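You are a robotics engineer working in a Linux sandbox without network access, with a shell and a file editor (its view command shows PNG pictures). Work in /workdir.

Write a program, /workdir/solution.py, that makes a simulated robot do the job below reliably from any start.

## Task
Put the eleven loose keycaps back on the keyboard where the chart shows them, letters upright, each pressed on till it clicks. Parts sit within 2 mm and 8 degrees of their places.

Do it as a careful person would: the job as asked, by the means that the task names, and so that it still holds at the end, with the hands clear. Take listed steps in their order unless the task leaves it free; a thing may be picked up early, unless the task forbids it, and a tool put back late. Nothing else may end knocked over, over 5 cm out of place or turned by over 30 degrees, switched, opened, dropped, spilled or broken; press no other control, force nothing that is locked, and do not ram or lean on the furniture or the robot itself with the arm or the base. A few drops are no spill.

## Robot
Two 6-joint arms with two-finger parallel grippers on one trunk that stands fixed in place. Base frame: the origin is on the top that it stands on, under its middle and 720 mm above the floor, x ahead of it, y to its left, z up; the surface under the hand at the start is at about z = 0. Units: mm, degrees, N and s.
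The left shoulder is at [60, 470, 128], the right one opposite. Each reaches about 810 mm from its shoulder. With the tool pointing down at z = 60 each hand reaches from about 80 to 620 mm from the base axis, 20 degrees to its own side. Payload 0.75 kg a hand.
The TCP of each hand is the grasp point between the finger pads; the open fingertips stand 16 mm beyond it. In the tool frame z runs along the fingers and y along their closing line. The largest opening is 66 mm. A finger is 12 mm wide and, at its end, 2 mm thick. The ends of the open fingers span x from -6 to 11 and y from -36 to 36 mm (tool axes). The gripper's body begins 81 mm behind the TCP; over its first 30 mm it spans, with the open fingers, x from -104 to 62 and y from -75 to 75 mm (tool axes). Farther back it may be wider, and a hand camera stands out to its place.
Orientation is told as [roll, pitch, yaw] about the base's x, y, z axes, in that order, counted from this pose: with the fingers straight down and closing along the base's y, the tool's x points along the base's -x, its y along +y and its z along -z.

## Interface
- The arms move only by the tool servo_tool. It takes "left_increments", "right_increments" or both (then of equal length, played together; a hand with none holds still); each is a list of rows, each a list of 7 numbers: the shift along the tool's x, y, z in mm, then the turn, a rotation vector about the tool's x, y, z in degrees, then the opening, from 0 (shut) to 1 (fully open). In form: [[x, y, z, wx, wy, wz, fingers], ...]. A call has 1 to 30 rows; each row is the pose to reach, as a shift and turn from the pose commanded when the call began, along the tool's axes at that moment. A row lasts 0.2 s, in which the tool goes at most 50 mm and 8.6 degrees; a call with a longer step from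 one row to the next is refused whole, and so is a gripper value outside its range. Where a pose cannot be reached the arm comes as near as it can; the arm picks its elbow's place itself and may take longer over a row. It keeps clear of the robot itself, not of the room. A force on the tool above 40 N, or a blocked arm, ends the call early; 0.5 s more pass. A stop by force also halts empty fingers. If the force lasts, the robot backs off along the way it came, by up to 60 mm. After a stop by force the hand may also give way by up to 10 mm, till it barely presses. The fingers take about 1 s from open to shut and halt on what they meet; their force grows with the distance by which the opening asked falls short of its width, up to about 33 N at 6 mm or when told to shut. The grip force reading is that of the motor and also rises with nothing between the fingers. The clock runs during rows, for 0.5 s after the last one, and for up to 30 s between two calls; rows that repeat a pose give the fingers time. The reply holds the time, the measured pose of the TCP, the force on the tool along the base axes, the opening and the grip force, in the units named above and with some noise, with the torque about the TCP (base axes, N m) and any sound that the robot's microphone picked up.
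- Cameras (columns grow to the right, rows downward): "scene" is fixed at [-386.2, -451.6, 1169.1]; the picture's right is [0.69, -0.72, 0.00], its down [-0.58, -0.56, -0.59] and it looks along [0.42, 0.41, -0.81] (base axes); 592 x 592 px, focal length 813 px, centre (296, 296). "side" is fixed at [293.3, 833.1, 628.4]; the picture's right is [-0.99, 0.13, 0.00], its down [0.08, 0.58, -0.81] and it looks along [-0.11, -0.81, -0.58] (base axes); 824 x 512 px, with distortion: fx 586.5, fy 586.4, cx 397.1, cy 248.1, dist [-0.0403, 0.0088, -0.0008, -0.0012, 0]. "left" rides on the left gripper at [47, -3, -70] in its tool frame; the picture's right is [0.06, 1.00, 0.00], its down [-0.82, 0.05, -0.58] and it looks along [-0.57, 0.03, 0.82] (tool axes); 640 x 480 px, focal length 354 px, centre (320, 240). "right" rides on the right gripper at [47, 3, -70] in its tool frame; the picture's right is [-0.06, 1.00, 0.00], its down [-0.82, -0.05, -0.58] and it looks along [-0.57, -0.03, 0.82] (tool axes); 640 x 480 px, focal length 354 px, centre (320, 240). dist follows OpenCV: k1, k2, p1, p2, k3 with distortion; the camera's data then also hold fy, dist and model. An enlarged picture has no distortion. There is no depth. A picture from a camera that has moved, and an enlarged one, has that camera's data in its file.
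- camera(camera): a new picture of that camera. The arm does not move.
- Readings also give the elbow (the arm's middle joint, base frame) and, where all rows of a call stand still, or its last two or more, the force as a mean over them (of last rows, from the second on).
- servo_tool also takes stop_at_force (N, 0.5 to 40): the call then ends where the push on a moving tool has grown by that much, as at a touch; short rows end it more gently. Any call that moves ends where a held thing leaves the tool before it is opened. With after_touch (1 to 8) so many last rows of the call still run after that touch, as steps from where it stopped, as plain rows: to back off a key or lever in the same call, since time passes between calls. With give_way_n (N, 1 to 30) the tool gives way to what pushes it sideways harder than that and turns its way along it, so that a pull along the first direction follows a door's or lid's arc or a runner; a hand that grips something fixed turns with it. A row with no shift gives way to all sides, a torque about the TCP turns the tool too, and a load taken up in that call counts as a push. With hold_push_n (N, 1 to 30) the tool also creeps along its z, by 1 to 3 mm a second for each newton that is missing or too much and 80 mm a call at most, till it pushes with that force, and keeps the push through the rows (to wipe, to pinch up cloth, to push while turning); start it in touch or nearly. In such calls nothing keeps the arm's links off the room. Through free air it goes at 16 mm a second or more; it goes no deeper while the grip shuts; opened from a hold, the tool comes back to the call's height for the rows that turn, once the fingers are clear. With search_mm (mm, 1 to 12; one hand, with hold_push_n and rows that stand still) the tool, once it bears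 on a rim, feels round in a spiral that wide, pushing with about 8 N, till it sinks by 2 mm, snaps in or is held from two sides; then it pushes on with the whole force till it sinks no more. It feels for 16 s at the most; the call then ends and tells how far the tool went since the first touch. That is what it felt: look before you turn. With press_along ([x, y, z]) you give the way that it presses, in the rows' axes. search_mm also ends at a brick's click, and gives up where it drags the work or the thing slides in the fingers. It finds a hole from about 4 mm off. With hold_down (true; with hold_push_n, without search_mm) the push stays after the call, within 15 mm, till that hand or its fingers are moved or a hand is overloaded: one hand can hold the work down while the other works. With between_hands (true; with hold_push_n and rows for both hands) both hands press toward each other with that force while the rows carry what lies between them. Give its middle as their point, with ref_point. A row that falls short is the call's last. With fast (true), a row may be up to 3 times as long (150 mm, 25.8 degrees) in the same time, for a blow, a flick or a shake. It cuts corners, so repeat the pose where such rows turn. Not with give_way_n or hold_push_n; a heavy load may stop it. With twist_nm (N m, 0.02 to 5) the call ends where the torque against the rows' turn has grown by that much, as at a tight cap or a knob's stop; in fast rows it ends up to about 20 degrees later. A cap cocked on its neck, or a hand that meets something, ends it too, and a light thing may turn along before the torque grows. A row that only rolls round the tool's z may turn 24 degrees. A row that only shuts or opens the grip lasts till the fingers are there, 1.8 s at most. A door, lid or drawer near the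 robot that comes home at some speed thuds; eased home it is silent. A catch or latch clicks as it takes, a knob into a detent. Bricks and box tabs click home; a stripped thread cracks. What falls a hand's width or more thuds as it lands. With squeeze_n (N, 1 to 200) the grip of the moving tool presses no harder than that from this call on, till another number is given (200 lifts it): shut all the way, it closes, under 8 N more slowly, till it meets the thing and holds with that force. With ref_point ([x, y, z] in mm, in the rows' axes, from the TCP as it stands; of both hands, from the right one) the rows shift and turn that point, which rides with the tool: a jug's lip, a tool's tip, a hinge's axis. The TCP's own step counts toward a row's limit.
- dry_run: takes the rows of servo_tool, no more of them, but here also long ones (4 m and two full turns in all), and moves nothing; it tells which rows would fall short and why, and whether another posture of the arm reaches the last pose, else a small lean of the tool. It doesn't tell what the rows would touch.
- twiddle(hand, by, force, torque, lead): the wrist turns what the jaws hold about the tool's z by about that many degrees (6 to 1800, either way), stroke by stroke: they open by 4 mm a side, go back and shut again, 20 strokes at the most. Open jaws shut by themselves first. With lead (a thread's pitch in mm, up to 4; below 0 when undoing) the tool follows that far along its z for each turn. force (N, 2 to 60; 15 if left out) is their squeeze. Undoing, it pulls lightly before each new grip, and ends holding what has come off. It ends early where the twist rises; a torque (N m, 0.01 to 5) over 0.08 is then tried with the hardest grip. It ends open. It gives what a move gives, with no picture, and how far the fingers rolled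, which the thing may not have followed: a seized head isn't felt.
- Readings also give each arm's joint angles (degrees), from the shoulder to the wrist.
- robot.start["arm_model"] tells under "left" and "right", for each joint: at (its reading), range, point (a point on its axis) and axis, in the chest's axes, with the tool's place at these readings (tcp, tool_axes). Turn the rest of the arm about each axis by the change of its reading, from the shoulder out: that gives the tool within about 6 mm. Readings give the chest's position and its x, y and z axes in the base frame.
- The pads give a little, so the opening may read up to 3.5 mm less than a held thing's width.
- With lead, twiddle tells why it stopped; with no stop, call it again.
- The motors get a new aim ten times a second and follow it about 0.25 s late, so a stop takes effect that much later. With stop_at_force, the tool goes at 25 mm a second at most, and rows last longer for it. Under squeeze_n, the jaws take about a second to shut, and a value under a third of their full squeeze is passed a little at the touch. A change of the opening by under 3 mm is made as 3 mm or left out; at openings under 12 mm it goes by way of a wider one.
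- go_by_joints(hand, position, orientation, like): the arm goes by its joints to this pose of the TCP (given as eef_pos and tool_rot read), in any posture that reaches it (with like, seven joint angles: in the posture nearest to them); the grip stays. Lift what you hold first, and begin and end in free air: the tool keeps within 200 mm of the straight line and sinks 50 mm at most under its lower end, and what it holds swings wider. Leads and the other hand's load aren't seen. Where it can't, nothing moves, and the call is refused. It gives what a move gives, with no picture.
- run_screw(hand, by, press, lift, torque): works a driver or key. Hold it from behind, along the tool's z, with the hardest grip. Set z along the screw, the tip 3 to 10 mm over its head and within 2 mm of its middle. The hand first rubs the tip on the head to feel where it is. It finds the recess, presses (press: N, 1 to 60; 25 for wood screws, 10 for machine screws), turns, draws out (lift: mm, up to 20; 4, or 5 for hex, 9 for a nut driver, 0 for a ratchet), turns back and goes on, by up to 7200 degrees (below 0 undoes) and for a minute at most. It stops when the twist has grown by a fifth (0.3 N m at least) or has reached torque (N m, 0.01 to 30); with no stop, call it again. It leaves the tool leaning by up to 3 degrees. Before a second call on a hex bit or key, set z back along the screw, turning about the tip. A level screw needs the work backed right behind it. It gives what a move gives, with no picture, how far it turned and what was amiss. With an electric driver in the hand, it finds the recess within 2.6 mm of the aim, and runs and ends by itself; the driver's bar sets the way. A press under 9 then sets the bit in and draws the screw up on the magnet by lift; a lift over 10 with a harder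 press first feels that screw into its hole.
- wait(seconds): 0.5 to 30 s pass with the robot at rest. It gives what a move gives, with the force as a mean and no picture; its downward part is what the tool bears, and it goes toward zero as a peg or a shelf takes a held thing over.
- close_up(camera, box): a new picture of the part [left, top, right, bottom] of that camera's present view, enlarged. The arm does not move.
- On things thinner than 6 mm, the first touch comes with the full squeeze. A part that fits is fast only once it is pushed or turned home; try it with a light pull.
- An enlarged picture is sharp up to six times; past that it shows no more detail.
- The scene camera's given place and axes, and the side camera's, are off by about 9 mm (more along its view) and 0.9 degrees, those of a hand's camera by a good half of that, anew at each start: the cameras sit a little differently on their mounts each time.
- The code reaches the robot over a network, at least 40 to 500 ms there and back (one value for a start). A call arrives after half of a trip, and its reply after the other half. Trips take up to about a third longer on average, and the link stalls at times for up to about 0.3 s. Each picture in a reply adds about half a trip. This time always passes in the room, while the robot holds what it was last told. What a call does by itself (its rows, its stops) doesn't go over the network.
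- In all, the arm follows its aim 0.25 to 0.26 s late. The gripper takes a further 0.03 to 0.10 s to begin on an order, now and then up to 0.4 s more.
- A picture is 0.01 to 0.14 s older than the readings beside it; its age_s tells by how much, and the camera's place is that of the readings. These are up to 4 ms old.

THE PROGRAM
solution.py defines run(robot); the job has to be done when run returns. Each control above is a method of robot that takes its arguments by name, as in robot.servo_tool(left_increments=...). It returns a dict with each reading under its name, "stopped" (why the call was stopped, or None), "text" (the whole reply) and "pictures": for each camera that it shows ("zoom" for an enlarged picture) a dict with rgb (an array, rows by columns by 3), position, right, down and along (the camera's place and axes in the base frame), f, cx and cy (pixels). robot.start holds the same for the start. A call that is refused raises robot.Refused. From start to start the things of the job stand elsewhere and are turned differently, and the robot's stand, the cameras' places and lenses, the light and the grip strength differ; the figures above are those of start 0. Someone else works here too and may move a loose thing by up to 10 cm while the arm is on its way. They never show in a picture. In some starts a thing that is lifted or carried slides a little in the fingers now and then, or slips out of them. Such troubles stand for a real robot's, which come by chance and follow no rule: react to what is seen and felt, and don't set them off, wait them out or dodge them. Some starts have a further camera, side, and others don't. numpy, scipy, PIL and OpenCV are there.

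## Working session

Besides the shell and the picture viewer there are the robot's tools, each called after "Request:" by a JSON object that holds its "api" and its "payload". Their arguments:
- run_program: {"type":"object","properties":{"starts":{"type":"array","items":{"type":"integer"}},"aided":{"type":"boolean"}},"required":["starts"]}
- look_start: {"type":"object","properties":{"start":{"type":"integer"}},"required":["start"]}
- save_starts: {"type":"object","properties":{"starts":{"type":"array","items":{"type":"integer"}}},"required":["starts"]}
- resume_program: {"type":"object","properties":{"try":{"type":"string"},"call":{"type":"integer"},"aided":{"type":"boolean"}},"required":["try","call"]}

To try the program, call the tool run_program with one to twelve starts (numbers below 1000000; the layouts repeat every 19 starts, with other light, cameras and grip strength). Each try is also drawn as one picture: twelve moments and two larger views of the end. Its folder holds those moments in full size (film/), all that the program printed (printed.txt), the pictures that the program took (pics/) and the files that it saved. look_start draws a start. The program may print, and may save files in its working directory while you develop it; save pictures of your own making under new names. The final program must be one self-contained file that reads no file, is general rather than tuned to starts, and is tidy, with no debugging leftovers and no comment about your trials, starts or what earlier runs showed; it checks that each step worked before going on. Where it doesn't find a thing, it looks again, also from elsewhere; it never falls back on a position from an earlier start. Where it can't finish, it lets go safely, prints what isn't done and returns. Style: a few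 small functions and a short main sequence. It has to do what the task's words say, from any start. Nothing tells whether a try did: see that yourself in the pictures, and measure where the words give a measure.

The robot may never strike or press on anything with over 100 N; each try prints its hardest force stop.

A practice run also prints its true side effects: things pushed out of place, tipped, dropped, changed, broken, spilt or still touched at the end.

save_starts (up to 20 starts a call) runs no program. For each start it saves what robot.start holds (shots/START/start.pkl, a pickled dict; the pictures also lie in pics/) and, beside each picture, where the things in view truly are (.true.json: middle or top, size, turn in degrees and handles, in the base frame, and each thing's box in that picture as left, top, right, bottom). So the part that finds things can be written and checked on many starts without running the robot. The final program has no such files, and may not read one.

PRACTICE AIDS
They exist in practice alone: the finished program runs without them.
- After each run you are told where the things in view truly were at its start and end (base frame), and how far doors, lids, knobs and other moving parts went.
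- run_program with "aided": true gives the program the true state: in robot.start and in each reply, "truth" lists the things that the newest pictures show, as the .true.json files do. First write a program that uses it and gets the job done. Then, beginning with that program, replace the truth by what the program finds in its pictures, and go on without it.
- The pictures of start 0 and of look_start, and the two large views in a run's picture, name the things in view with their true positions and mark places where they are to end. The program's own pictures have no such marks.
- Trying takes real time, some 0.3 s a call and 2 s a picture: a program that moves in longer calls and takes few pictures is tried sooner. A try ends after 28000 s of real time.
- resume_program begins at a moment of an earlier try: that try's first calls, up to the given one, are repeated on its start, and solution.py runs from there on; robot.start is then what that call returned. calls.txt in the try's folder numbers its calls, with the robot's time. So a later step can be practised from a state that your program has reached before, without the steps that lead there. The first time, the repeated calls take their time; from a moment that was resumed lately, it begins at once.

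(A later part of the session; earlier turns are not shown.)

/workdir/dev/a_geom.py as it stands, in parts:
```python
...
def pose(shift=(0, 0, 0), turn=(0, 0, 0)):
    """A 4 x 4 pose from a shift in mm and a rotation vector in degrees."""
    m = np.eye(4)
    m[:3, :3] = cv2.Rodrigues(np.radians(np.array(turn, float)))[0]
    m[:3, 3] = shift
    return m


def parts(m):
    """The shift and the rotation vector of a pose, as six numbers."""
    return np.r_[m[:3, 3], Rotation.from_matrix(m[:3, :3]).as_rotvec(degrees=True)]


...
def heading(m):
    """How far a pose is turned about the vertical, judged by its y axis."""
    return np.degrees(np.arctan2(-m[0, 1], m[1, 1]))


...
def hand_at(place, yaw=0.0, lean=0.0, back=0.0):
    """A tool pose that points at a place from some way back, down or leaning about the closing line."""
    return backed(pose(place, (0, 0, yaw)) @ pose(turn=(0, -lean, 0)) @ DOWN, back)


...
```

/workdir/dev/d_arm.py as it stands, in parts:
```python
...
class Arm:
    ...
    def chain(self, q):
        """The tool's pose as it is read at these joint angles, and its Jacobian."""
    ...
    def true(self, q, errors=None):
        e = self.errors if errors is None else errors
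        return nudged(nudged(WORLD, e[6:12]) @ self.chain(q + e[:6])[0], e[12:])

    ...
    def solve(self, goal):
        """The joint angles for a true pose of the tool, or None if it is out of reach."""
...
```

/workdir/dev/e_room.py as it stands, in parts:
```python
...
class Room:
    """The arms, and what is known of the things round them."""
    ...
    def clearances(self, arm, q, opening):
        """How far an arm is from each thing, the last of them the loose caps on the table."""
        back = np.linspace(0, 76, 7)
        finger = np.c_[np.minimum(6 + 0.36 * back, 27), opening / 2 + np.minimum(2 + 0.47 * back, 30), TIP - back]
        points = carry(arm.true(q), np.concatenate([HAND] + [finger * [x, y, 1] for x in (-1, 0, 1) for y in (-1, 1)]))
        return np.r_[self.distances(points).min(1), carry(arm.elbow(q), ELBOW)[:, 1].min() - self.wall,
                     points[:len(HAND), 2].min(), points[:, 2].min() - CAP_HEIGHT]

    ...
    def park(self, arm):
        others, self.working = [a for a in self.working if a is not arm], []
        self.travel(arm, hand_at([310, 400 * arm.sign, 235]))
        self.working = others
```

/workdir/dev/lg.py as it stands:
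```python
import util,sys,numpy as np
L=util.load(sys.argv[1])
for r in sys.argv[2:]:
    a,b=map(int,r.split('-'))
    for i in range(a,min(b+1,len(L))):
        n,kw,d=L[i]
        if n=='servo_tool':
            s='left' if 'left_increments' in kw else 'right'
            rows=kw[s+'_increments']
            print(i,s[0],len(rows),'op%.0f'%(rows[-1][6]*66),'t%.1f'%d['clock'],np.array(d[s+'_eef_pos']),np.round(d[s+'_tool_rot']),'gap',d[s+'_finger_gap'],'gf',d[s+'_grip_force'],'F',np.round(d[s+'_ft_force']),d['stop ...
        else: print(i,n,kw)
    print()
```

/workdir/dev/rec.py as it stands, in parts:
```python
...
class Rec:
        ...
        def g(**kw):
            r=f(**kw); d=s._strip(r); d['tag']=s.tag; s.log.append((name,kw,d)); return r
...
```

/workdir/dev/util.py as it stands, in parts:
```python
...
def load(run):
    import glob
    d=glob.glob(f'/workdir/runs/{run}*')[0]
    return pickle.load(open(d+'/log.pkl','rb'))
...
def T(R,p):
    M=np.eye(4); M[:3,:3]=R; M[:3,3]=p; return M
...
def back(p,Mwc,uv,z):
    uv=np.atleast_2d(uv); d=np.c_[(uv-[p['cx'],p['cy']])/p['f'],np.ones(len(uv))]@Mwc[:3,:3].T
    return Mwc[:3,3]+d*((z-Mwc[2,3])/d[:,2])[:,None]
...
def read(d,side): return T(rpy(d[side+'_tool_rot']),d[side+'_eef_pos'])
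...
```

```bash
cd /workdir/dev; cat > hist.py <<'E'
# hist.py RUN : when each cap truly changed place (by the truth in pictures), and the sounds
import util,sys,numpy as np
L=util.load(sys.argv[1]); a,b=(int(x) for x in sys.argv[2:4]) if len(sys.argv)>2 else (0,9999)
known=[]
for i,(n,kw,d) in enumerate(L):
    if d.get('heard') and a<=i<=b: print(i,'heard',d['heard'],end='; ')
    if d['pictures'] and a<=i<=b:
        odd=[(t['centre'],t['yaw'],t['tilt']) for t in d.get('truth',[]) if t['name']=='keycap' and (t['centre'][2] not in (5,27) or t['tilt']>3) and t['centre'][2]<36.5 and t['centre'][2] not in range(9,22)]
        if odd!=known: print(i,odd,end='; '); known=odd
print()
E
python3 hist.py 012_start20; echo; python3 hist.py 012_start26; echo; grep -n "^cap\|snap\|^spots\|TROU" ../runs/012_start30/out.txt | cut -c1-60 | tr '\n' ';'; echo; python3 lg.py 012_start32 152-167 | cut -c1-150; python3 - <<'E'
import util
L=util.load('012_start32'); print(L[160][2]['text'][-700:],L[160][2]['left_joint angles'])
E
tail -c 500 ../runs/012_start32/out.txt
```

```text
88 heard snap; 122 heard snap; 155 heard snap; 185 heard snap; 214 heard snap; 266 heard snap; 268 heard pop; 272 [([360.0, 89.0, 28.0], -89.0, 0)]; 316 heard snap; 318 heard pop; 319 heard snap; 322 [([359.0, 90.0, 28.0], -89.0, 0)]; 366 heard snap; 420 heard snap; 544 heard snap; 550 [([357.0, 92.0, 28.0], -88.0, 0)]; 584 heard snap; 

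98 heard snap; 134 heard snap; 161 heard snap; 255 heard snap; 284 heard snap; 331 [([169.0, -2.0, 8.0], -91.0, 1)]; 335 []; 342 heard snap; 374 heard snap; 401 heard snap; 404 heard pop; 406 [([289.0, 15.0, 31.0], -67.0, 34)]; 443 [([289.0, 14.0, 31.0], -68.0, 32)]; 462 [([289.0, 15.0, 30.0], -70.0, 30)]; 481 [([289.0, 15.0, 30.0], -70.0, 29)]; 509 [([288.0, 14.0, 30.0], -71.0, 29)]; 589 [([289.0, 14.0, 30.0], -71.0, 29)]; 600 heard snap; 606 [([287.0, 17.0, 30.0], -71.0, 29)]; 635 heard snap; 640 [([286.0, 16.0, 28.0], -91.0, 0)]; 701 heard snap; 

5:spots 11 11 623;6:cap K [160.1 153.73 0.66 111.33] [1. 0.71];8:TROUBLE the cap is not where it was 65 [147. 150. 51.] 27.;9:spots 11 11 623;10:cap G [40.59 212.68 -0.81 110.98] [1. 0.88];19: 0.03 [-1.1 2.4 14.2] snap;20:cap R [228.85 278.27 1.37 134.15] [1. 0.87];29: -0.04 [0.7 1.9 15.9] snap;30:cap A [356.07 165.14 2.68 -135.77] [1. 0.49];37: 1.31 [0.4 -1.2 8.8] snap;38:cap E [472.87 258.19 1.72 -110.48] [0.99 0.82];71: 0.16 [-5.4 12.5 27.7] snap;72:cap K [137.25 221.88 0.36 107.19] [1. 0.57];92: 0.11 [-0.8 2.8 8.3] snap;93:cap P [210.73 -393.03 1.68 49. ] [1. 0.82];117: 0.56 [-3.9 11. 12.3] snap;118:cap B [108.91 -231.2 0.24 34.03] [0.99 0.74];127: 0.26 [-0.3 -0.3 6.6] snap;128:cap C [286.62 -162.45 2.13 18.03] [1. 0.52];146: -1.18 [2.4 6.3 9.3] snap;147:cap Y [231.61 -149.12 1.17 170.72] [1. 0.3];156: 0.35 [1.7 4.8 7. ] snap;157:cap Q [314.83 -199.85 1.8 1.96] [1. 0.48];175: 1.49 [0.9 0.7 10.2] snap;176:cap F [341.18 -144. 1.78 5.94] [1. 0.];188: 0.2 [0.1 0.2 11.5] snap;189:spots 0 0 623;190:spots 0 0 623;
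152 close_up {'camera': 'left', 'box': [247, 82, 399, 197]}
153 l 5 op28 t270.6 [133.5 342.5  43.2] [ -1.   2. -34.] gap 28.2 gf 0.0 F [ 0. -0.  0.]   
154 l 5 op28 t271.6 [133.4 342.5  43.2] [ -1.   2. -34.] gap 28.2 gf 0.0 F [ 0. -0. -0.]   
155 l 5 op28 t272.6 [133.4 342.6  43.2] [ -1.   2. -34.] gap 28.2 gf 0.1 F [ 0. -0.  1.]   
156 l 5 op28 t273.8 [133.4 342.6  43.1] [ -1.   2. -34.] gap 28.2 gf 0.0 F [ 1. -1.  0.]   
157 l 5 op28 t275.0 [133.4 342.7  43.1] [ -1.   2. -34.] gap 28.2 gf 0.0 F [-0. -0.  1.]   
158 l 5 op28 t276.2 [133.4 342.7  43.1] [ -1.   2. -34.] gap 28.2 gf 0.1 F [0. 1. 1.]   
159 l 5 op28 t277.4 [133.3 342.7  43. ] [ -1.   2. -34.] gap 28.2 gf 0.1 F [-1.  0.  0.]   
160 l 5 op28 t278.4 [133.3 342.8  43. ] [ -1.   2. -34.] gap 28.2 gf 0.0 F [-0. -1. -0.]   
161 l 5 op28 t279.7 [133.3 342.8  43. ] [ -1.   2. -34.] gap 28.2 gf 0.1 F [-0.  1.  0.]   
162 l 5 op28 t280.9 [133.3 342.8  43. ] [ -1.   2. -34.] gap 28.2 gf 0.0 F [-0. -0.  0.]   
163 l 1 op0 t282.9 [133.3 343.3  42.8] [ -1.   2. -34.] gap 0.0 gf 22.1 F [ 0. -1. -1.]   {'squeeze_n': 16}
164 l 1 op18 t284.3 [133.1 343.2  42.8] [ -1.   2. -34.] gap 18.0 gf 0.0 F [ 2. -2. -0.]   
165 l 6 op18 t286.4 [138.2 330.5  30.1] [ -2.   2. -33.] gap 18.0 gf 0.1 F [-2.  2. -0.]   
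166 l 20 op66 t291.3 [293.  286.2 386.7] [-7. 10. -2.] gap 66.0 gf 0.1 F [-5.  2. -6.]   
167 camera {'camera': 'left'}

ft_grip_force: 0.0
left_joint angles: [57.7, -28.3, 0.0, 154.7, 2.1, 55.1, 22.9]
left_elbow: [12.1, 546.1, 420.1]
left hand out of reach, approached as far as the arm can: row 1 (row 1: the arm would meet the robot's body; short by 3.0 mm and 0.0 degrees)
right_eef_pos: [307.9, -401.2, 237.6]
right_tool_rot: [0.6, 1.8, 1.5]
right_ft_force: [1.3, -0.5, 0.0]
right_wrist_torque: [-0.02, 0.0, -0.01]
right_finger_gap: 66.0
right_grip_force: 0.0
right_joint angles: [14.8, -18.2, 0.0, 107.2, 1.0, 92.7, 13.3]
right_elbow: [24.1, -478.9, 432.0]
left joints allow a turn about the tool's z of: [70.0, 0.0]
chest position: [0.0, -0.1, 127.9]
chest axes: [[1.0, 0.0, 0.0], [0.0, 1.0, 0.0], [0.0, 0.0, 1.0]] [57.7, -28.3, 0.0, 154.7, 2.1, 55.1, 22.9]
m, near) ~~~~~~^^^^^^^^^^^^ File "solution.py", line 839, in survey look_for_caps(room, arm_for(room, place), place, yaw * np.sign(place[1])) ~~~~~~~~~~~~~^^^^^^^^^^^^^^^^^^^^^^^^^^^^^^^^^^^^^^^^^^^^^^^^^^^^^^^^^^^^ File "solution.py", line 824, in look_for_caps room.travel(arm, tool) ~~~~~~~~~~~^^^^^^^^^^^ File "solution.py", line 721, in travel raise Trouble(f"the {arm.side} hand has no clear way to {goal[:3, 3].round()}") <run_path>.Trouble: the left hand has no clear way to [147. 230. 260.]
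```

```bash
cd /workdir/dev; sed -n '20,29p' ../runs/012_start30/out.txt | cut -c1-120; python3 - <<'E'
import util,numpy as np
L=util.load('012_start30')
for i,(n,kw,d) in enumerate(L):
    if 100<i<175:
        if d.get('heard'): print(i,d['heard'])
        if d['pictures']: print(i,[(t['centre'],t['yaw']) for t in d['truth'] if t['name']=='keycap' and (t['centre'][1]>200 and t['centre'][0]<300 or t['centre'][2]>6)])
L=util.load('012_start37'); last=None
for i,(n,kw,d) in enumerate(L):
    k=[t['centre'][:2] for t in d.get('truth',[]) if t['name']=='keyboard' and d['pictures']]
    if k and k!=last: print(i,k[0],end=' '); last=k
E
echo; grep -B28 "did not click" ../runs/012_start37/out.txt | grep -v "^kb" | cut -c1-70 | tail -24
```

```text
cap R [228.85 278.27 1.37 134.15] [1. 0.87]
direct left 90
down True [-0.24 0.25 -0.8 ] 0.09 [-1.08 1.33]
held [0.02 -0.5 -0.33 0.54] [-0.12 0.03] 14.3
kb (6, array([0.19, 0.01, 0.19, 0.1 , 0.14, 0.04])) 15 [0.97 0.98 0.98]
hold 0.98 14.3
try True [0.04 0.5 6.12 -0.01 0.09 0.09]
 1.38 [-0.1 0.1 3.5] 
 1.07 [-0.6 0. 9.3] 
 -0.04 [0.7 1.9 15.9] snap
101 [([229.0, 281.0, 5.0], 134.0), ([242.0, 64.0, 27.0], -90.0), ([137.0, 224.0, 5.0], 107.0)]
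104 [([229.0, 281.0, 5.0], 134.0), ([242.0, 64.0, 27.0], -90.0), ([137.0, 224.0, 5.0], 107.0)]
106 [([229.0, 281.0, 5.0], 134.0), ([242.0, 64.0, 27.0], -90.0), ([137.0, 224.0, 5.0], 107.0)]
111 [([227.0, 284.0, 15.0], 134.0), ([242.0, 64.0, 27.0], -90.0), ([137.0, 224.0, 5.0], 107.0)]
118 [([262.0, 88.0, 41.0], -90.0), ([242.0, 64.0, 27.0], -90.0), ([137.0, 224.0, 5.0], 107.0)]
119 [([262.0, 88.0, 41.0], -90.0), ([242.0, 64.0, 27.0], -90.0), ([137.0, 224.0, 5.0], 107.0)]
125 snap
130 [([260.0, 89.0, 27.0], -90.0), ([242.0, 65.0, 27.0], -90.0), ([137.0, 224.0, 5.0], 107.0)]
133 [([260.0, 89.0, 27.0], -90.0), ([242.0, 65.0, 27.0], -90.0), ([137.0, 224.0, 5.0], 107.0)]
135 [([260.0, 89.0, 27.0], -90.0), ([242.0, 65.0, 27.0], -90.0), ([137.0, 224.0, 5.0], 107.0)]
145 [([260.0, 89.0, 27.0], -90.0), ([355.0, 167.0, 22.0], -136.0), ([242.0, 65.0, 27.0], -90.0), ([137.0, 224.0, 5.0], 107.0)]
149 [([260.0, 89.0, 27.0], -90.0), ([241.0, 140.0, 40.0], -89.0), ([242.0, 65.0, 27.0], -90.0), ([137.0, 224.0, 5.0], 107.0)]
150 [([260.0, 89.0, 27.0], -90.0), ([241.0, 140.0, 40.0], -89.0), ([242.0, 65.0, 27.0], -90.0), ([137.0, 224.0, 5.0], 107.0)]
153 snap
158 [([259.0, 91.0, 27.0], -90.0), ([239.0, 144.0, 27.0], -89.0), ([240.0, 67.0, 27.0], -89.0), ([137.0, 224.0, 5.0], 107.0)]
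163 [([259.0, 91.0, 27.0], -90.0), ([239.0, 144.0, 27.0], -89.0), ([240.0, 67.0, 27.0], -89.0), ([137.0, 224.0, 5.0], 107.0)]
166 [([259.0, 91.0, 27.0], -90.0), ([239.0, 144.0, 27.0], -89.0), ([240.0, 67.0, 27.0], -89.0), ([137.0, 224.0, 5.0], 107.0)]
173 [([474.0, 263.0, 14.0], -110.0), ([259.0, 91.0, 27.0], -90.0), ([239.0, 144.0, 27.0], -89.0), ([240.0, 67.0, 27.0], -89.0), ([137.0, 224.0, 5.0], 107.0)]
0 [342.0, 40.0] 167 [340.0, 43.0] 202 [338.0, 45.0] 232 [336.0, 49.0] 353 [335.0, 50.0] 405 [332.0, 54.0] 452 [331.0, 55.0] 520 [332.0, 55.0] 574 [329.0, 57.0] 616 [328.0, 58.0] 692 [327.0, 59.0] 
 4.89 [-2.1 2.6 5.4] 
 3.08 [-1.8 2.6 8.5] 
 2.78 [-5.2 5.2 14.8] 
 2.55 [-5.2 7. 21. ] 
 2.53 [-7.8 8.6 26.7] 
 2.42 [-9.2 11.1 33.7] 
hold 0.99 15.9
try False [-0.33 -0.29 5.27 0.02 0.14 -0.13]
 5.19 [0.1 -1.3 0.2] 
 3.09 [0.4 0.3 1.4] 
 1.99 [-0.6 0.5 3.9] 
 1.39 [-2.1 3.5 13.4] 
 1.16 [-4.2 6.4 18.9] 
 1.04 [-7.1 9.2 24.1] 
 0.93 [-9. 11.1 28.9] 
hold 0.99 15.7
try True [0.42 -0.06 6.88 -0.1 -0.23 -0.2 ]
 1.12 [0.4 -1.1 2.7] 
 0.8 [-1.9 1.2 10.5] 
 0.7 [-4.2 4.8 18.4] 
 0.59 [-5.5 6.7 22.2] 
 0.57 [-8. 9.3 28. ] 
 0.65 [-9.5 11.7 35.4] 
TROUBLE the cap did not click 371 [328. 150. 45.] 15.7
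```

```bash
cd /workdir/dev; python3 - <<'E'
import util,numpy as np
L=util.load('012_start30'); last=None
for i,(n,kw,d) in enumerate(L):
    if d.get('heard') and d['heard']!='snap': print(i,d['heard'])
    if d['pictures'] and i>170:
        k=[(t['centre'],t['yaw']) for t in d['truth'] if t['name']=='keycap' and (t['centre'][1]>235 and t['centre'][0]<300 or 85<t['centre'][1]<100 and t['centre'][0]>250 and t['centre'][2]>20)]
        if k!=last: print(i,k,end='; '); last=k
E
echo; python3 lg.py 012_start30 196-232 | cut -c1-100 | grep -v "close_up\|camera" | awk 'NR%2==0' | head -20; python3 lg.py 012_start20 264-269 315-320| cut -c1-100
```

```text
173 [([259.0, 91.0, 27.0], -90.0)]; 264 pop
267 []; 270 [([127.0, 246.0, 32.0], 130.0)]; 272 [([127.0, 247.0, 10.0], 131.0)]; 284 [([126.0, 254.0, 5.0], 124.0)]; 
197 l 1 op0 t291.1 [263.6 110.7  47. ] [ 0. -1. -2.] gap 15.6 gf 14.9 F [-0. -0.  1.]   
199 l 1 op0 t292.6 [262.5 109.5  45.5] [ 0. -1. -3.] gap 15.6 gf 15.5 F [-0. -0.  2.]   
201 l 1 op0 t294.2 [262.1 109.9  44.6] [ 0. -1. -3.] gap 15.6 gf 15.5 F [ 1. -3.  1.]   
203 l 1 op0 t295.8 [262.8 110.7  45.5] [ 0. -1. -3.] gap 15.6 gf 14.6 F [ 0. -0. -2.]   
205 l 1 op0 t297.4 [265.  108.5  44.8] [-0. -1. -2.] gap 15.4 gf 14.8 F [0. 0. 3.]   
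207 l 1 op0 t299.0 [265.4 108.5  43.6] [-0. -1. -2.] gap 15.4 gf 14.7 F [-2.  3. 12.]   
209 l 1 op0 t300.6 [264.2 110.1  44.7] [ 0. -1. -3.] gap 15.6 gf 15.3 F [-0.  1. -2.]   
211 l 1 op0 t302.4 [263.1 110.7  54. ] [ 0. -1. -2.] gap 15.6 gf 15.5 F [ 1. -2. -4.]   
215 l 1 op0 t304.9 [261.4 109.9  45. ] [ 1. -1. -3.] gap 15.6 gf 14.7 F [ 1. -1.  1.]   
217 l 1 op0 t306.6 [262.1 109.   47.9] [ 0. -1. -2.] gap 15.6 gf 15.3 F [ 2. -3. -2.]   
219 l 1 op0 t308.4 [263.2 111.4  45. ] [ 1. -0. -3.] gap 15.4 gf 14.6 F [-3.  5.  0.]   
221 l 2 op0 t310.2 [265.1 107.9  45.8] [-0. -2. -3.] gap 15.4 gf 14.8 F [-3.  5. 11.]   
223 l 1 op0 t311.8 [265.1 107.9  45.6] [-0. -2. -3.] gap 15.4 gf 15.4 F [-3.  7. 23.]   
225 l 1 op0 t313.4 [263.9 108.6  47.4] [ 0. -1. -3.] gap 15.4 gf 14.7 F [-0.  1. -2.]   
229 l 2 op0 t315.6 [262.7 108.1  51.1] [-0. -1. -2.] gap 15.4 gf 14.7 F [-1.  1.  2.]   
231 l 1 op0 t317.2 [263.1 107.1  48.8] [-0. -1. -3.] gap 15.4 gf 14.6 F [-0.  0.  8.]   

264 l 1 op0 t339.2 [364.7 110.7  44.9] [-0.  2.  4.] gap 15.5 gf 14.6 F [0. 0. 4.]   
265 l 1 op0 t340.0 [364.8 111.   42.8] [-0.  2.  4.] gap 15.5 gf 15.0 F [-0.  0.  9.]   
266 l 1 op0 t340.8 [364.4 111.4  41.8] [-0.  2.  4.] gap 15.5 gf 15.5 F [-2.  2. 12.]  snap 
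267 l 1 op0 t341.5 [364.4 111.4  41.8] [-0.  2.  4.] gap 15.5 gf 14.7 F [-2.  3.  3.]   
268 l 1 op19 t342.8 [364.3 110.9  42.2] [-0.  2.  4.] gap 17.8 gf 0.0 F [-4.  3.  1.]  pop 
269 l 4 op19 t344.2 [362.9 114.4  57.9] [1. 3. 4.] gap 19.2 gf 0.0 F [ 1. -1. -3.]   

315 l 1 op0 t395.7 [345.9  87.8  42.9] [0. 2. 4.] gap 15.2 gf 13.6 F [-0. -0. 10.]   
316 l 1 op0 t396.5 [345.6  87.8  42.2] [0. 2. 4.] gap 15.2 gf 13.9 F [-3.  3. 10.]  snap 
317 l 1 op0 t397.2 [345.4  87.9  42. ] [0. 2. 4.] gap 15.2 gf 13.5 F [-2.  2.  7.]   
318 l 1 op19 t398.5 [345.5  87.5  42.1] [0. 2. 4.] gap 17.4 gf 0.0 F [ 0. -0.  4.]  pop 
319 l 4 op19 t399.9 [343.2  88.6  56.1] [1. 3. 4.] gap 18.1 gf 0.1 F [ 1. -1. -3.]  snap 
320 l 14 op19 t403.3 [315.1 395.3 231.2] [-2.  2.  2.] gap 18.1 gf 0.1 F [ 4. -2.  1.]   
```

```bash
cd /workdir/dev; cat > x5.py <<'E'

import re
def body(robot):
    room=Room(robot); res=[]
    for arm in room.arms: room.park(arm)
    arm=room.arms[0]; foot=arm.points[0]*[1,1,0]
    def probe(poses):
        qs=[arm.solve(p) for p in poses]; qs=qs[:next((i for i,q in enumerate(qs) if q is None),len(qs))]
        if len(qs)<3: return
        path=list(np.linspace(arm.aim,qs[0],5)[1:-1])+qs; back=inv(arm.chain(arm.aim)[0])
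        r=robot.dry_run(left_increments=[parts(back@arm.chain(q)[0]).tolist()+[28/66] for q in path])
        res.append((path,r['text']))
    for ang in (-60,):
        d=np.array([np.cos(np.radians(ang)),np.sin(np.radians(ang)),0])
        for z,lean in ((20,0),(60,0),(120,0),(20,20)):
            for yaw in range(-150,151,30):
                probe([pose(foot+d*r+[0,0,z],np.array([-d[1],d[0],0])*lean)@hand_at([0,0,0],ang+yaw) for r in np.linspace(230,100,27)])
    for ang in (0,45,90):
        d=np.array([np.cos(np.radians(ang)),np.sin(np.radians(ang)),0])
        for z in (20,110):
            for yaw in range(-180,180,30):
                probe([hand_at(d*r+[0,0,z],yaw) for r in np.linspace(190,60,27)])
    pickle.dump(res,open('res.pkl','wb'))
E
cat a_geom.py b_view.py c_find.py d_arm.py e_room.py x5.py dbg.py rec.py > ../solution.py
```

```text
(no output)
```

Request:
{"api": "run_program", "payload": {"starts": [0], "aided": true}}

```text
start 0: the program ran to its end; ended at 62 s after 118 calls; force stops 0; side effects: none; picture: runs/013_start0/film.png
truly, at the start (base frame, mm): keycap middle [238.0, -261.0, 5.0], turned -15.0 degrees; keycap middle [533.0, 345.0, 5.0], turned 143.0 degrees; keycap middle [215.0, 353.0, 5.0], turned -26.0 degrees; keycap middle [337.0, -146.0, 5.0], turned -107.0 degrees; keycap middle [432.0, -283.0, 5.0], turned -132.0 degrees; keycap middle [392.0, 332.0, 5.0], turned -7.0 degrees; keycap middle [290.0, -240.0, 5.0], turned -65.0 degrees; keycap middle [226.0, 142.0, 5.0], turned 149.0 degrees; keycap middle [137.0, 195.0, 5.0], turned -28.0 degrees; keycap middle [347.0, -260.0, 5.0], turned 89.0 degrees; keycap middle [179.0, -144.0, 5.0], turned 128.0 degrees; keyboard middle [342.0, 40.0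, 16.0], turned -90.0 degrees; layout chart middle [512.0, 49.0, 89.0], turned -98.0 degrees
truly, at the end (base frame, mm): keycap middle [238.0, -261.0, 5.0], turned -15.0 degrees; keycap middle [533.0, 345.0, 5.0], turned 143.0 degrees; keycap middle [215.0, 353.0, 5.0], turned -26.0 degrees; keycap middle [337.0, -146.0, 5.0], turned -107.0 degrees; keycap middle [432.0, -283.0, 5.0], turned -132.0 degrees; keycap middle [392.0, 332.0, 5.0], turned -7.0 degrees; keycap middle [290.0, -240.0, 5.0], turned -65.0 degrees; keycap middle [226.0, 142.0, 5.0], turned 149.0 degrees; keycap middle [137.0, 195.0, 5.0], turned -28.0 degrees; keycap middle [347.0, -260.0, 5.0], turned 89.0 degrees; keycap middle [179.0, -144.0, 5.0], turned 128.0 degrees; keyboard middle [342.0, 40.0, 16.0], turned -90.0 degrees; layout chart middle [512.0, 49.0, 89.0], turned -98.0 degrees
```

```bash
cd /workdir/dev; cat ../runs/013*/out.txt; cat > x5a.py <<'E'
import util,pickle,re
for f in ('a_geom','b_view','c_find','d_arm','e_room'): exec(open(f+'.py').read())
res=pickle.load(open('../runs/013_start0/res.pkl','rb')); print(len(res)); print(res[5][1][-420:])
class R: pass
r=R(); r.start=pickle.load(open('/workdir/shots/0/start.pkl','rb')); room=Room(r); arm=room.arms[0]; arm.errors=np.zeros(18); room.depth=900
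out=[]
for path,t in res:
    m=re.search(r'rows? (\d+)',t); k=int(m.group(1))-1 if m and 'short' in t else None
    q=path[k] if k is not None else path[-1]; T=arm.true(q); g=room.clearances(arm,q,28)
    foot=norm(T[:2,3]-[60,470])<240
    out.append('%s%s z%.0f y%.0f r%.0f g%.0f'%('' if k is not None else '-','F' if foot else 'P',T[2,3],heading(T)+(60 if foot else 0),norm(T[:2,3]-([60,470] if foot else 0)),g[3 if foot else 2])+(' early' if k is not None and k<4 else ''))
print('; '.join(out[:44])); print('; '.join(o for o in out[44:]))
E
python3 x5a.py
```

```text
116
left hand would fall short: row 24, 25, 26, 27, 28, 29, 30 (row 24: the arm would meet the robot's body; short by 3.0 mm and 0.0 degrees; no clear posture reaches the last pose from here)
F z20 y210 r227 g52 early; F z20 y-120 r169 g14; F z20 y-90 r165 g14; F z20 y-60 r167 g13; F z20 y-30 r143 g7; F z20 y0 r133 g-6; F z20 y30 r158 g22; F z20 y60 r172 g18; F z20 y90 r165 g14; F z20 y120 r169 g14; F z20 y150 r142 g-26; F z60 y210 r227 g52 early; F z60 y-120 r159 g4; F z60 y-90 r155 g4; F z60 y-60 r152 g-1; F z60 y-30 r133 g-2; F z60 y-0 r118 g-21; F z60 y30 r143 g7; F z60 y60 r157 g3; F z60 y90 r155 g4; F z60 y120 r154 g-0; F z60 y150 r132 g-33; F z120 y210 r227 g52 early; F z120 y240 r229 g74 early; -F z120 y-90 r100 g-51; -F z120 y-60 r102 g-48; -F z120 y-30 r103 g-31; -F z120 y0 r103 g-36; -F z120 y30 r103 g-31; -F z120 y60 r102 g-48; -F z120 y90 r100 g-51; -F z120 y120 r99 g-53; -F z120 y150 r97 g-50; F z21 y208 r228 g86 early; F z21 y238 r229 g99 early; F z20 y-90 r145 g19; F z19 y-58 r146 g18; F z19 y-28 r122 g14; F z19 y0 r113 g1; F z19 y28 r137 g29; F z19 y58 r151 g23; F z20 y90 r145 g19; F z21 y122 r144 g15; F z21 y152 r123 g-13
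P z20 y-180 r112 g-39; P z20 y-150 r77 g-30; P z20 y-120 r99 g-23; P z20 y-90 r95 g-26; P z20 y-60 r97 g-22; P z20 y-30 r73 g-24; P z20 y-0 r73 g-36; P z20 y30 r73 g-24; P z20 y60 r97 g-22; -P z20 y90 r135 g14; P z20 y120 r189 g64 early; P z20 y150 r187 g44 early; P z110 y-180 r87 g-41; -P z110 y-150 r57 g-40; -P z110 y-120 r59 g-39; -P z110 y-90 r60 g-42; -P z110 y-60 r62 g-37; -P z110 y-30 r63 g-29; -P z110 y-0 r63 g-44; -P z110 y30 r63 g-29; -P z110 y60 r62 g-37; -P z110 y90 r135 g14; P z110 y120 r189 g64 early; P z110 y150 r187 g44 early; P z20 y180 r183 g62; P z20 y-150 r117 g-36; P z20 y-120 r107 g-41; P z20 y-90 r93 g-8; P z20 y-60 r104 g-19; P z20 y-30 r101 g-24; P z20 y0 r87 g-10; P z20 y30 r83 g-27; P z20 y60 r68 g-42; -P z20 y90 r167 g55; P z20 y120 r191 g65 early; P z20 y150 r189 g64 early; P z110 y180 r188 g66 early; P z110 y-150 r92 g-42; -P z110 y-120 r57 g-39; P z110 y-90 r58 g-33; P z110 y-60 r64 g-43; P z110 y-30 r61 g-40; -P z110 y0 r62 g-28; -P z110 y30 r63 g-42; -P z110 y60 r63 g-42; -P z110 y90 r167 g55; P z110 y120 r191 g65 early; P z110 y150 r189 g64 early; P z20 y180 r130 g9; P z20 y-150 r104 g-19; P z20 y-120 r112 g-13; P z20 y-90 r127 g-24; P z20 y-60 r82 g-28; P z20 y-30 r104 g-19; P z20 y0 r105 g-16; P z20 y30 r102 g-18; P z20 y60 r78 g-21; P z70 y158 r211 g87 early; P z20 y120 r193 g86 early; P z20 y150 r192 g68 early; P z110 y180 r190 g69 early; P z110 y-150 r74 g-37; P z110 y-120 r122 g-8; P z110 y-90 r107 g-44; P z110 y-60 r67 g-36; P z110 y-30 r84 g-33; P z110 y0 r80 g-40; -P z110 y30 r62 g-37; P z110 y60 r68 g-26; P z141 y158 r218 g96 early; P z110 y120 r193 g86 early; P z110 y150 r192 g68 early
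```

```bash
cd /workdir/dev; ls; wc -l *.py; cat mk.sh; cat a_geom.py b_view.py
```

```text
a_geom.py
b_view.py
base.py
c1.py
c2.py
c_find.py
core0.py
d_arm.py
dbg.py
e1.py
e_room.py
f1.py
f2.py
f_look.py
g_job.py
gr.py
gr2.py
h1.py
h2.py
hist.py
j1.py
j2.py
j3.py
j4.py
j5.py
kb1.py
kb2.py
kb3.py
lay.py
leg.py
lg.py
m1.py
mk.sh
mont.py
old
p1.py
p2.py
plot.py
rec.py
replay.py
show.py
t1.py
t10.py
t11.py
t2.py
t3.py
t4.py
t5.py
t6.py
t7.py
t8.py
t9.py
tr.sh
util.py
v011
v1.py
vis0.py
vis1.py
w1.py
w2.py
w3.py
w4.py
x1.py
x2.py
x3.py
x4.py
x5.py
x5a.py
    97 a_geom.py
   153 b_view.py
    34 base.py
    43 c1.py
    18 c2.py
   207 c_find.py
    96 core0.py
   159 d_arm.py
     3 dbg.py
    23 e1.py
   110 e_room.py
     9 f1.py
    50 f2.py
   114 f_look.py
   217 g_job.py
    17 gr.py
    17 gr2.py
    20 h1.py
    12 h2.py
    10 hist.py
    10 j1.py
     9 j2.py
     9 j3.py
    16 j4.py
    27 j5.py
    54 kb1.py
    33 kb2.py
    43 kb3.py
    10 lay.py
    19 leg.py
    12 lg.py
    15 m1.py
    15 mont.py
    60 p1.py
    15 p2.py
    15 plot.py
    22 rec.py
    29 replay.py
     9 show.py
    13 t1.py
    10 t10.py
    21 t11.py
    11 t2.py
    10 t3.py
    16 t4.py
    11 t5.py
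     8 t6.py
    10 t7.py
    17 t8.py
    15 t9.py
    49 util.py
    11 v1.py
    46 vis0.py
    78 vis1.py
    11 w1.py
    22 w2.py
    22 w3.py
    16 w4.py
    24 x1.py
    16 x2.py
    49 x3.py
    41 x4.py
    23 x5.py
    12 x5a.py
  2393 total
cd /workdir/dev; cat a_geom.py b_view.py c_find.py d_arm.py e_room.py f_look.py g_job.py dbg.py rec.py > ../solution.py; python3 -m pyflakes ../solution.py 2>/dev/null; python3 -c "import ast;ast.parse(open('../solution.py').read())"
from collections import namedtuple
from itertools import product

import cv2
import numpy as np
from numpy.linalg import inv, norm
from scipy.ndimage import map_coordinates
from scipy.optimize import least_squares
from scipy.spatial.transform import Rotation


class Trouble(Exception):
    """A step did not work."""


# ---------------------------------------------------------------- poses

def pose(shift=(0, 0, 0), turn=(0, 0, 0)):
    """A 4 x 4 pose from a shift in mm and a rotation vector in degrees."""
    m = np.eye(4)
    m[:3, :3] = cv2.Rodrigues(np.radians(np.array(turn, float)))[0]
    m[:3, 3] = shift
    return m


def parts(m):
    """The shift and the rotation vector of a pose, as six numbers."""
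    return np.r_[m[:3, 3], Rotation.from_matrix(m[:3, :3]).as_rotvec(degrees=True)]


def frame(axes, origin):
    return pose(origin, Rotation.from_matrix(np.transpose(axes)).as_rotvec(degrees=True))


def carry(m, points):
    return np.asarray(points, float) @ m[:3, :3].T + m[:3, 3]


def nudged(m, change):
    return m @ pose(change[:3], change[3:6])


def heading(m):
    """How far a pose is turned about the vertical, judged by its y axis."""
    return np.degrees(np.arctan2(-m[0, 1], m[1, 1]))


def flat(place, yaw=0.0):
    """The pose of a thing that lies on the table."""
    return pose([place[0], place[1], 0], (0, 0, yaw))


DOWN = pose(turn=(0, 180, 0))
WORLD = np.eye(4)


def hand_at(place, yaw=0.0, lean=0.0, back=0.0):
    """A tool pose that points at a place from some way back, down or leaning about the closing line."""
    return backed(pose(place, (0, 0, yaw)) @ pose(turn=(0, -lean, 0)) @ DOWN, back)


def lifted(m, height):
    return pose([0, 0, height]) @ m


def backed(tool, length):
    """A tool pose drawn back along its fingers."""
    return tool @ pose([0, 0, -length])


# ---------------------------------------------------------------- shapes

def ring(half, radius, z):
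    """The outline of a square with round corners."""
    angle = np.radians(np.add.outer([0, 90, 180, 270], np.linspace(0, 90, 4))).ravel()
    corner = np.repeat([[1, 1], [-1, 1], [-1, -1], [1, -1]], 4, axis=0) * (half - radius)
    return np.c_[corner + radius * np.c_[np.cos(angle), np.sin(angle)], np.full(16, z)]


# A cap's frame is in the middle of its rim, with y toward the top of its letter.
CAP = np.r_[ring(9.1, 1.0, 0), ring(7.3, 1.55, 9.15)]
CAP_HEIGHT = 9.5
LEGEND = np.array([-1.34, 1.39, CAP_HEIGHT])

# The places of the digit and letter keys, in key widths from the middle of the keyboard.
GRID = np.array([[first + i - 7.5, 2 - row, 0] for row, (first, count)
                 in enumerate([(1.5, 10), (2, 10), (2.25, 9), (2.75, 7)]) for i in range(count)])
# The keyboard's frame is level with the rims of its caps; the chart's frame is on its face.
SEATS, SEAT_HEIGHT = 19.05 * GRID, 22.25
SLIDER = np.array([0, 0, -0.25])
CELLS = GRID * [26.8, 29.1, 0]
CHART_FACE = pose([0, 0, 76.6], (60, 0, 0))

# The outline of a finger as the hand's camera sees it, in the tool frame with the jaws shut.
TIP = 16.0
FINGER = np.array([[14.1, 24.8, -34], [5.03, 1.44, TIP], [5.03, -0.12, TIP],
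                   [-5.03, -0.12, TIP], [-22.5, 4.7, -34]])


# ---------------------------------------------------------------- pictures

class View:
    """A picture and the pose of its camera."""

    def __init__(self, picture, camera=None):
        self.rgb = picture["rgb"].astype(np.float32)
        self.grey = self.rgb.mean(2)
        self.size = np.array(self.grey.shape[::-1])
        self.f, self.centre = picture["f"], np.array([picture["cx"], picture["cy"]]) - 0.5
        told = frame([picture[k] for k in ("right", "down", "along")], picture["position"])
        self.camera = told if camera is None else camera
        self.smooth = cv2.GaussianBlur(self.rgb, (0, 0), 0.8)
        self.slopes = np.gradient(cv2.GaussianBlur(np.log(self.grey + 20), (0, 0), 1.5), axis=(1, 0))

    def project(self, thing, points):
        p = carry(inv(self.camera) @ thing, points)
        return p[..., :2] / np.maximum(p[..., 2:], 1) * self.f + self.centre

    def onto(self, thing, pixels, z):
        """Where pixels lie on the plane at height z of a thing's frame."""
        camera = inv(thing) @ self.camera
        slopes = (np.reshape(pixels, (-1, 2)) - self.centre) / self.f
        rays = np.c_[slopes, np.ones(len(slopes))] @ camera[:3, :3].T
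        return camera[:3, 3] + rays * ((z - camera[2, 3]) / np.minimum(rays[:, 2], -1e-3))[:, None]

    def scale(self, thing):
        """Pixels per mm at a thing."""
        return self.f / max((inv(self.camera) @ thing)[2, 3], 30)

    def shows(self, pixels, margin=3):
        return ((pixels >= margin) & (pixels < self.size - 1 - margin)).all(-1)

    def slide(self, thing, point, pixels, nearer=0.0):
        """The thing moved so that its point shows some pixels farther on and lies nearer."""
        p = carry(inv(self.camera) @ thing, point)
        goal = np.r_[p[:2] / p[2] + np.asarray(pixels) / self.f, 1] * (p[2] - nearer)
        return pose(self.camera[:3, :3] @ (goal - p)) @ thing


def legends(view, stroke, faintest=0.22):
    """The hulls, in pixels, of the dark marks that lie wholly on a light ground."""
    size = int(stroke) | 1
    grey = cv2.GaussianBlur(view.grey, (0, 0), 0.6)
    ground = cv2.morphologyEx(grey, cv2.MORPH_CLOSE, np.ones((size, size)))
    ink = 1 - grey / np.maximum(ground, 1)
    marks = (ink > faintest) & (ground > 0.15 * ground.max())
    count, labels, stats, _ = cv2.connectedComponentsWithStats(np.uint8(marks))
    found = []
    for i in range(1, count):
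        x, y, w, h, area = stats[i]
        if area < 8 or max(w, h) > 6 * size or not view.shows(np.array([[x, y], [x + w, y + h]])).all():
            continue
        box = np.s_[y - 3:y + h + 3, x - 3:x + w + 3]
        near = cv2.dilate(np.uint8(labels[box] == i), np.ones((3, 3)))
        rim = grey[box][cv2.dilate(near, np.ones((3, 3))) > near]
        if rim.min() > 0.5 * np.median(rim):
            fine = cv2.resize(ink[box] * near, None, fx=5, fy=5, interpolation=cv2.INTER_CUBIC)
            hull = cv2.convexHull(cv2.findNonZero(np.uint8(fine > 0.45 * fine.max())))[:, 0]
            found.append((hull - 2) / 5 + (x - 3, y - 3))
    return found


def mark_boxes(view, hulls, thing, z, least, most):
    """The middles and sizes of those marks on a plane of a thing that are of a given size."""
    if not hulls:
        return np.zeros((0, 3)), np.zeros((0, 3))
    points, firsts = view.onto(thing, np.concatenate(hulls), z), np.cumsum([0] + [len(h) for h in hulls[:-1]])
    low, high = np.minimum.reduceat(points, firsts), np.maximum.reduceat(points, firsts)
    fit = ((high - low).max(1) > least) & ((high - low).max(1) < most)
    return (low + high)[fit] / 2, (high - low)[fit]


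def glyph(view, thing, middle, size):
    """The ink of a letter, upright and at one size, as a unit vector."""
    steps = np.linspace(-0.7, 0.7, 96) * size.max()
    x, y = view.project(thing, middle + np.stack([*np.meshgrid(steps, -steps), np.zeros((96, 96))], -1)).T
    grey = map_coordinates(view.grey, [y.T, x.T], order=1, mode="nearest")
    ink = 1 - grey / np.maximum(cv2.morphologyEx(grey, cv2.MORPH_CLOSE, np.ones((31, 31))), 1)
    ink = cv2.GaussianBlur(ink, (0, 0), 2.5)[2::4, 2::4]
    return (ink - ink.mean()).ravel() / (norm(ink - ink.mean()) + 1e-9)


def strew(corners, step):
    """Points along a line of 3-D corners, and the way the line runs at each."""
    legs = np.diff(corners, axis=0)
    ends = np.r_[0, np.cumsum(norm(legs, axis=1))]
    at = np.arange(step / 2, ends[-1], step)
    leg = np.searchsorted(ends, at) - 1
    ways = legs[leg] / norm(legs[leg], axis=1)[:, None]
    return corners[leg] + ways * (at - ends[leg])[:, None], ways


def normals(view, thing, points, ways):
    """The pixels of an outline, and the way across it at each."""
    pixels = view.project(thing, points)
    along = view.project(thing, points + 0.1 * ways) - pixels
    return pixels, along[:, ::-1] * [1, -1] / (norm(along, axis=1)[:, None] + 1e-9)


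def find_edges(view, pixels, across, reach):
    """For each pixel, how far across the sharpest change of colour lies, and how sharp it is."""
    steps = np.arange(-reach - 2, reach + 2.01, 0.5)
    x, y = (pixels[:, None] + steps[:, None] * across[:, None]).transpose(2, 0, 1)
    colours = [map_coordinates(view.smooth[..., c], [y, x], order=1, mode="nearest") for c in range(3)]
    change = 2 * norm(np.diff(colours, axis=2), axis=0)
    middle = steps[1:] - 0.25
    peak = (change * np.exp(-0.5 * (middle / (reach + 1)) ** 2))[:, 4:-4].argmax(1) + 4
    top = change[np.arange(len(peak)), peak]
    weight = np.maximum(change - top[:, None] / 2, 0) * (abs(middle - middle[peak][:, None]) < 3)
    return weight @ middle / (weight.sum(1) + 1e-9), top


def best_shift(view, thing, outline, reach, sign):
    """The shift in pixels that lays an outline best on the picture's edges, and its score."""
    pixels, across = normals(view, thing, *outline)
    pad = int(reach) + 1
    gx, gy = (np.pad(g, pad) for g in view.slopes)
    strength = np.hypot(gx, gy) + 0.025
    score = np.zeros((2 * pad + 1, 2 * pad + 1), np.float32)
    seen = view.shows(pixels, 0)
    for (x, y), (nx, ny) in zip(np.round(pixels[seen]).astype(int), across[seen] * sign):
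        box = np.s_[y:y + 2 * pad + 1, x:x + 2 * pad + 1]
        slope = gx[box] * nx + gy[box] * ny
        score += np.maximum(slope, -0.6 * slope) / strength[box]
    y, x = np.unravel_index(score.argmax(), score.shape)
    return np.array([x, y]) - pad, score.max() / len(pixels)


def fit_outline(view, guess, outline, slack, reaches, hidden=None):
    """Moves a thing till its outline lies on the picture's edges; also tells what share of it does."""
    change, scale = np.zeros(6), view.scale(guess)
    for reach in reaches:
        thing = nudged(guess, change)
        points, ways = outline(thing)
        pixels, across = normals(view, thing, points, ways)
        seen = view.shows(pixels)
        if hidden is not None:
            seen[seen] = hidden[pixels[seen, 1].astype(int), pixels[seen, 0].astype(int)] == 0
        if seen.sum() < 20:
            return guess, 0.0
        points, pixels, across = points[seen], pixels[seen], across[seen]
        offset, strength = find_edges(view, pixels, across, reach)
        moved = [view.project(nudged(guess, change + d), points) - pixels for d in 0.01 * np.eye(6)]
        slopes, step = (100 * np.array(moved) * across).sum(2).T, np.zeros(6)
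        for _ in range(5):
            weight = np.minimum(strength / 12, 1) ** 2 / (1 + ((slopes @ step - offset) / max(0.6, reach / 4)) ** 2)
            weighted, prior = slopes.T * weight * 8 / len(points) / (0.04 * scale) ** 2, np.array(slack) ** -2.0
            step = np.linalg.solve(weighted @ slopes + np.diag(prior), weighted @ offset - prior * change)
        change = change + step
    return nudged(guess, change), np.mean((abs(slopes @ step - offset) < max(1.3, 0.15 * scale)) & (strength > 3))
```

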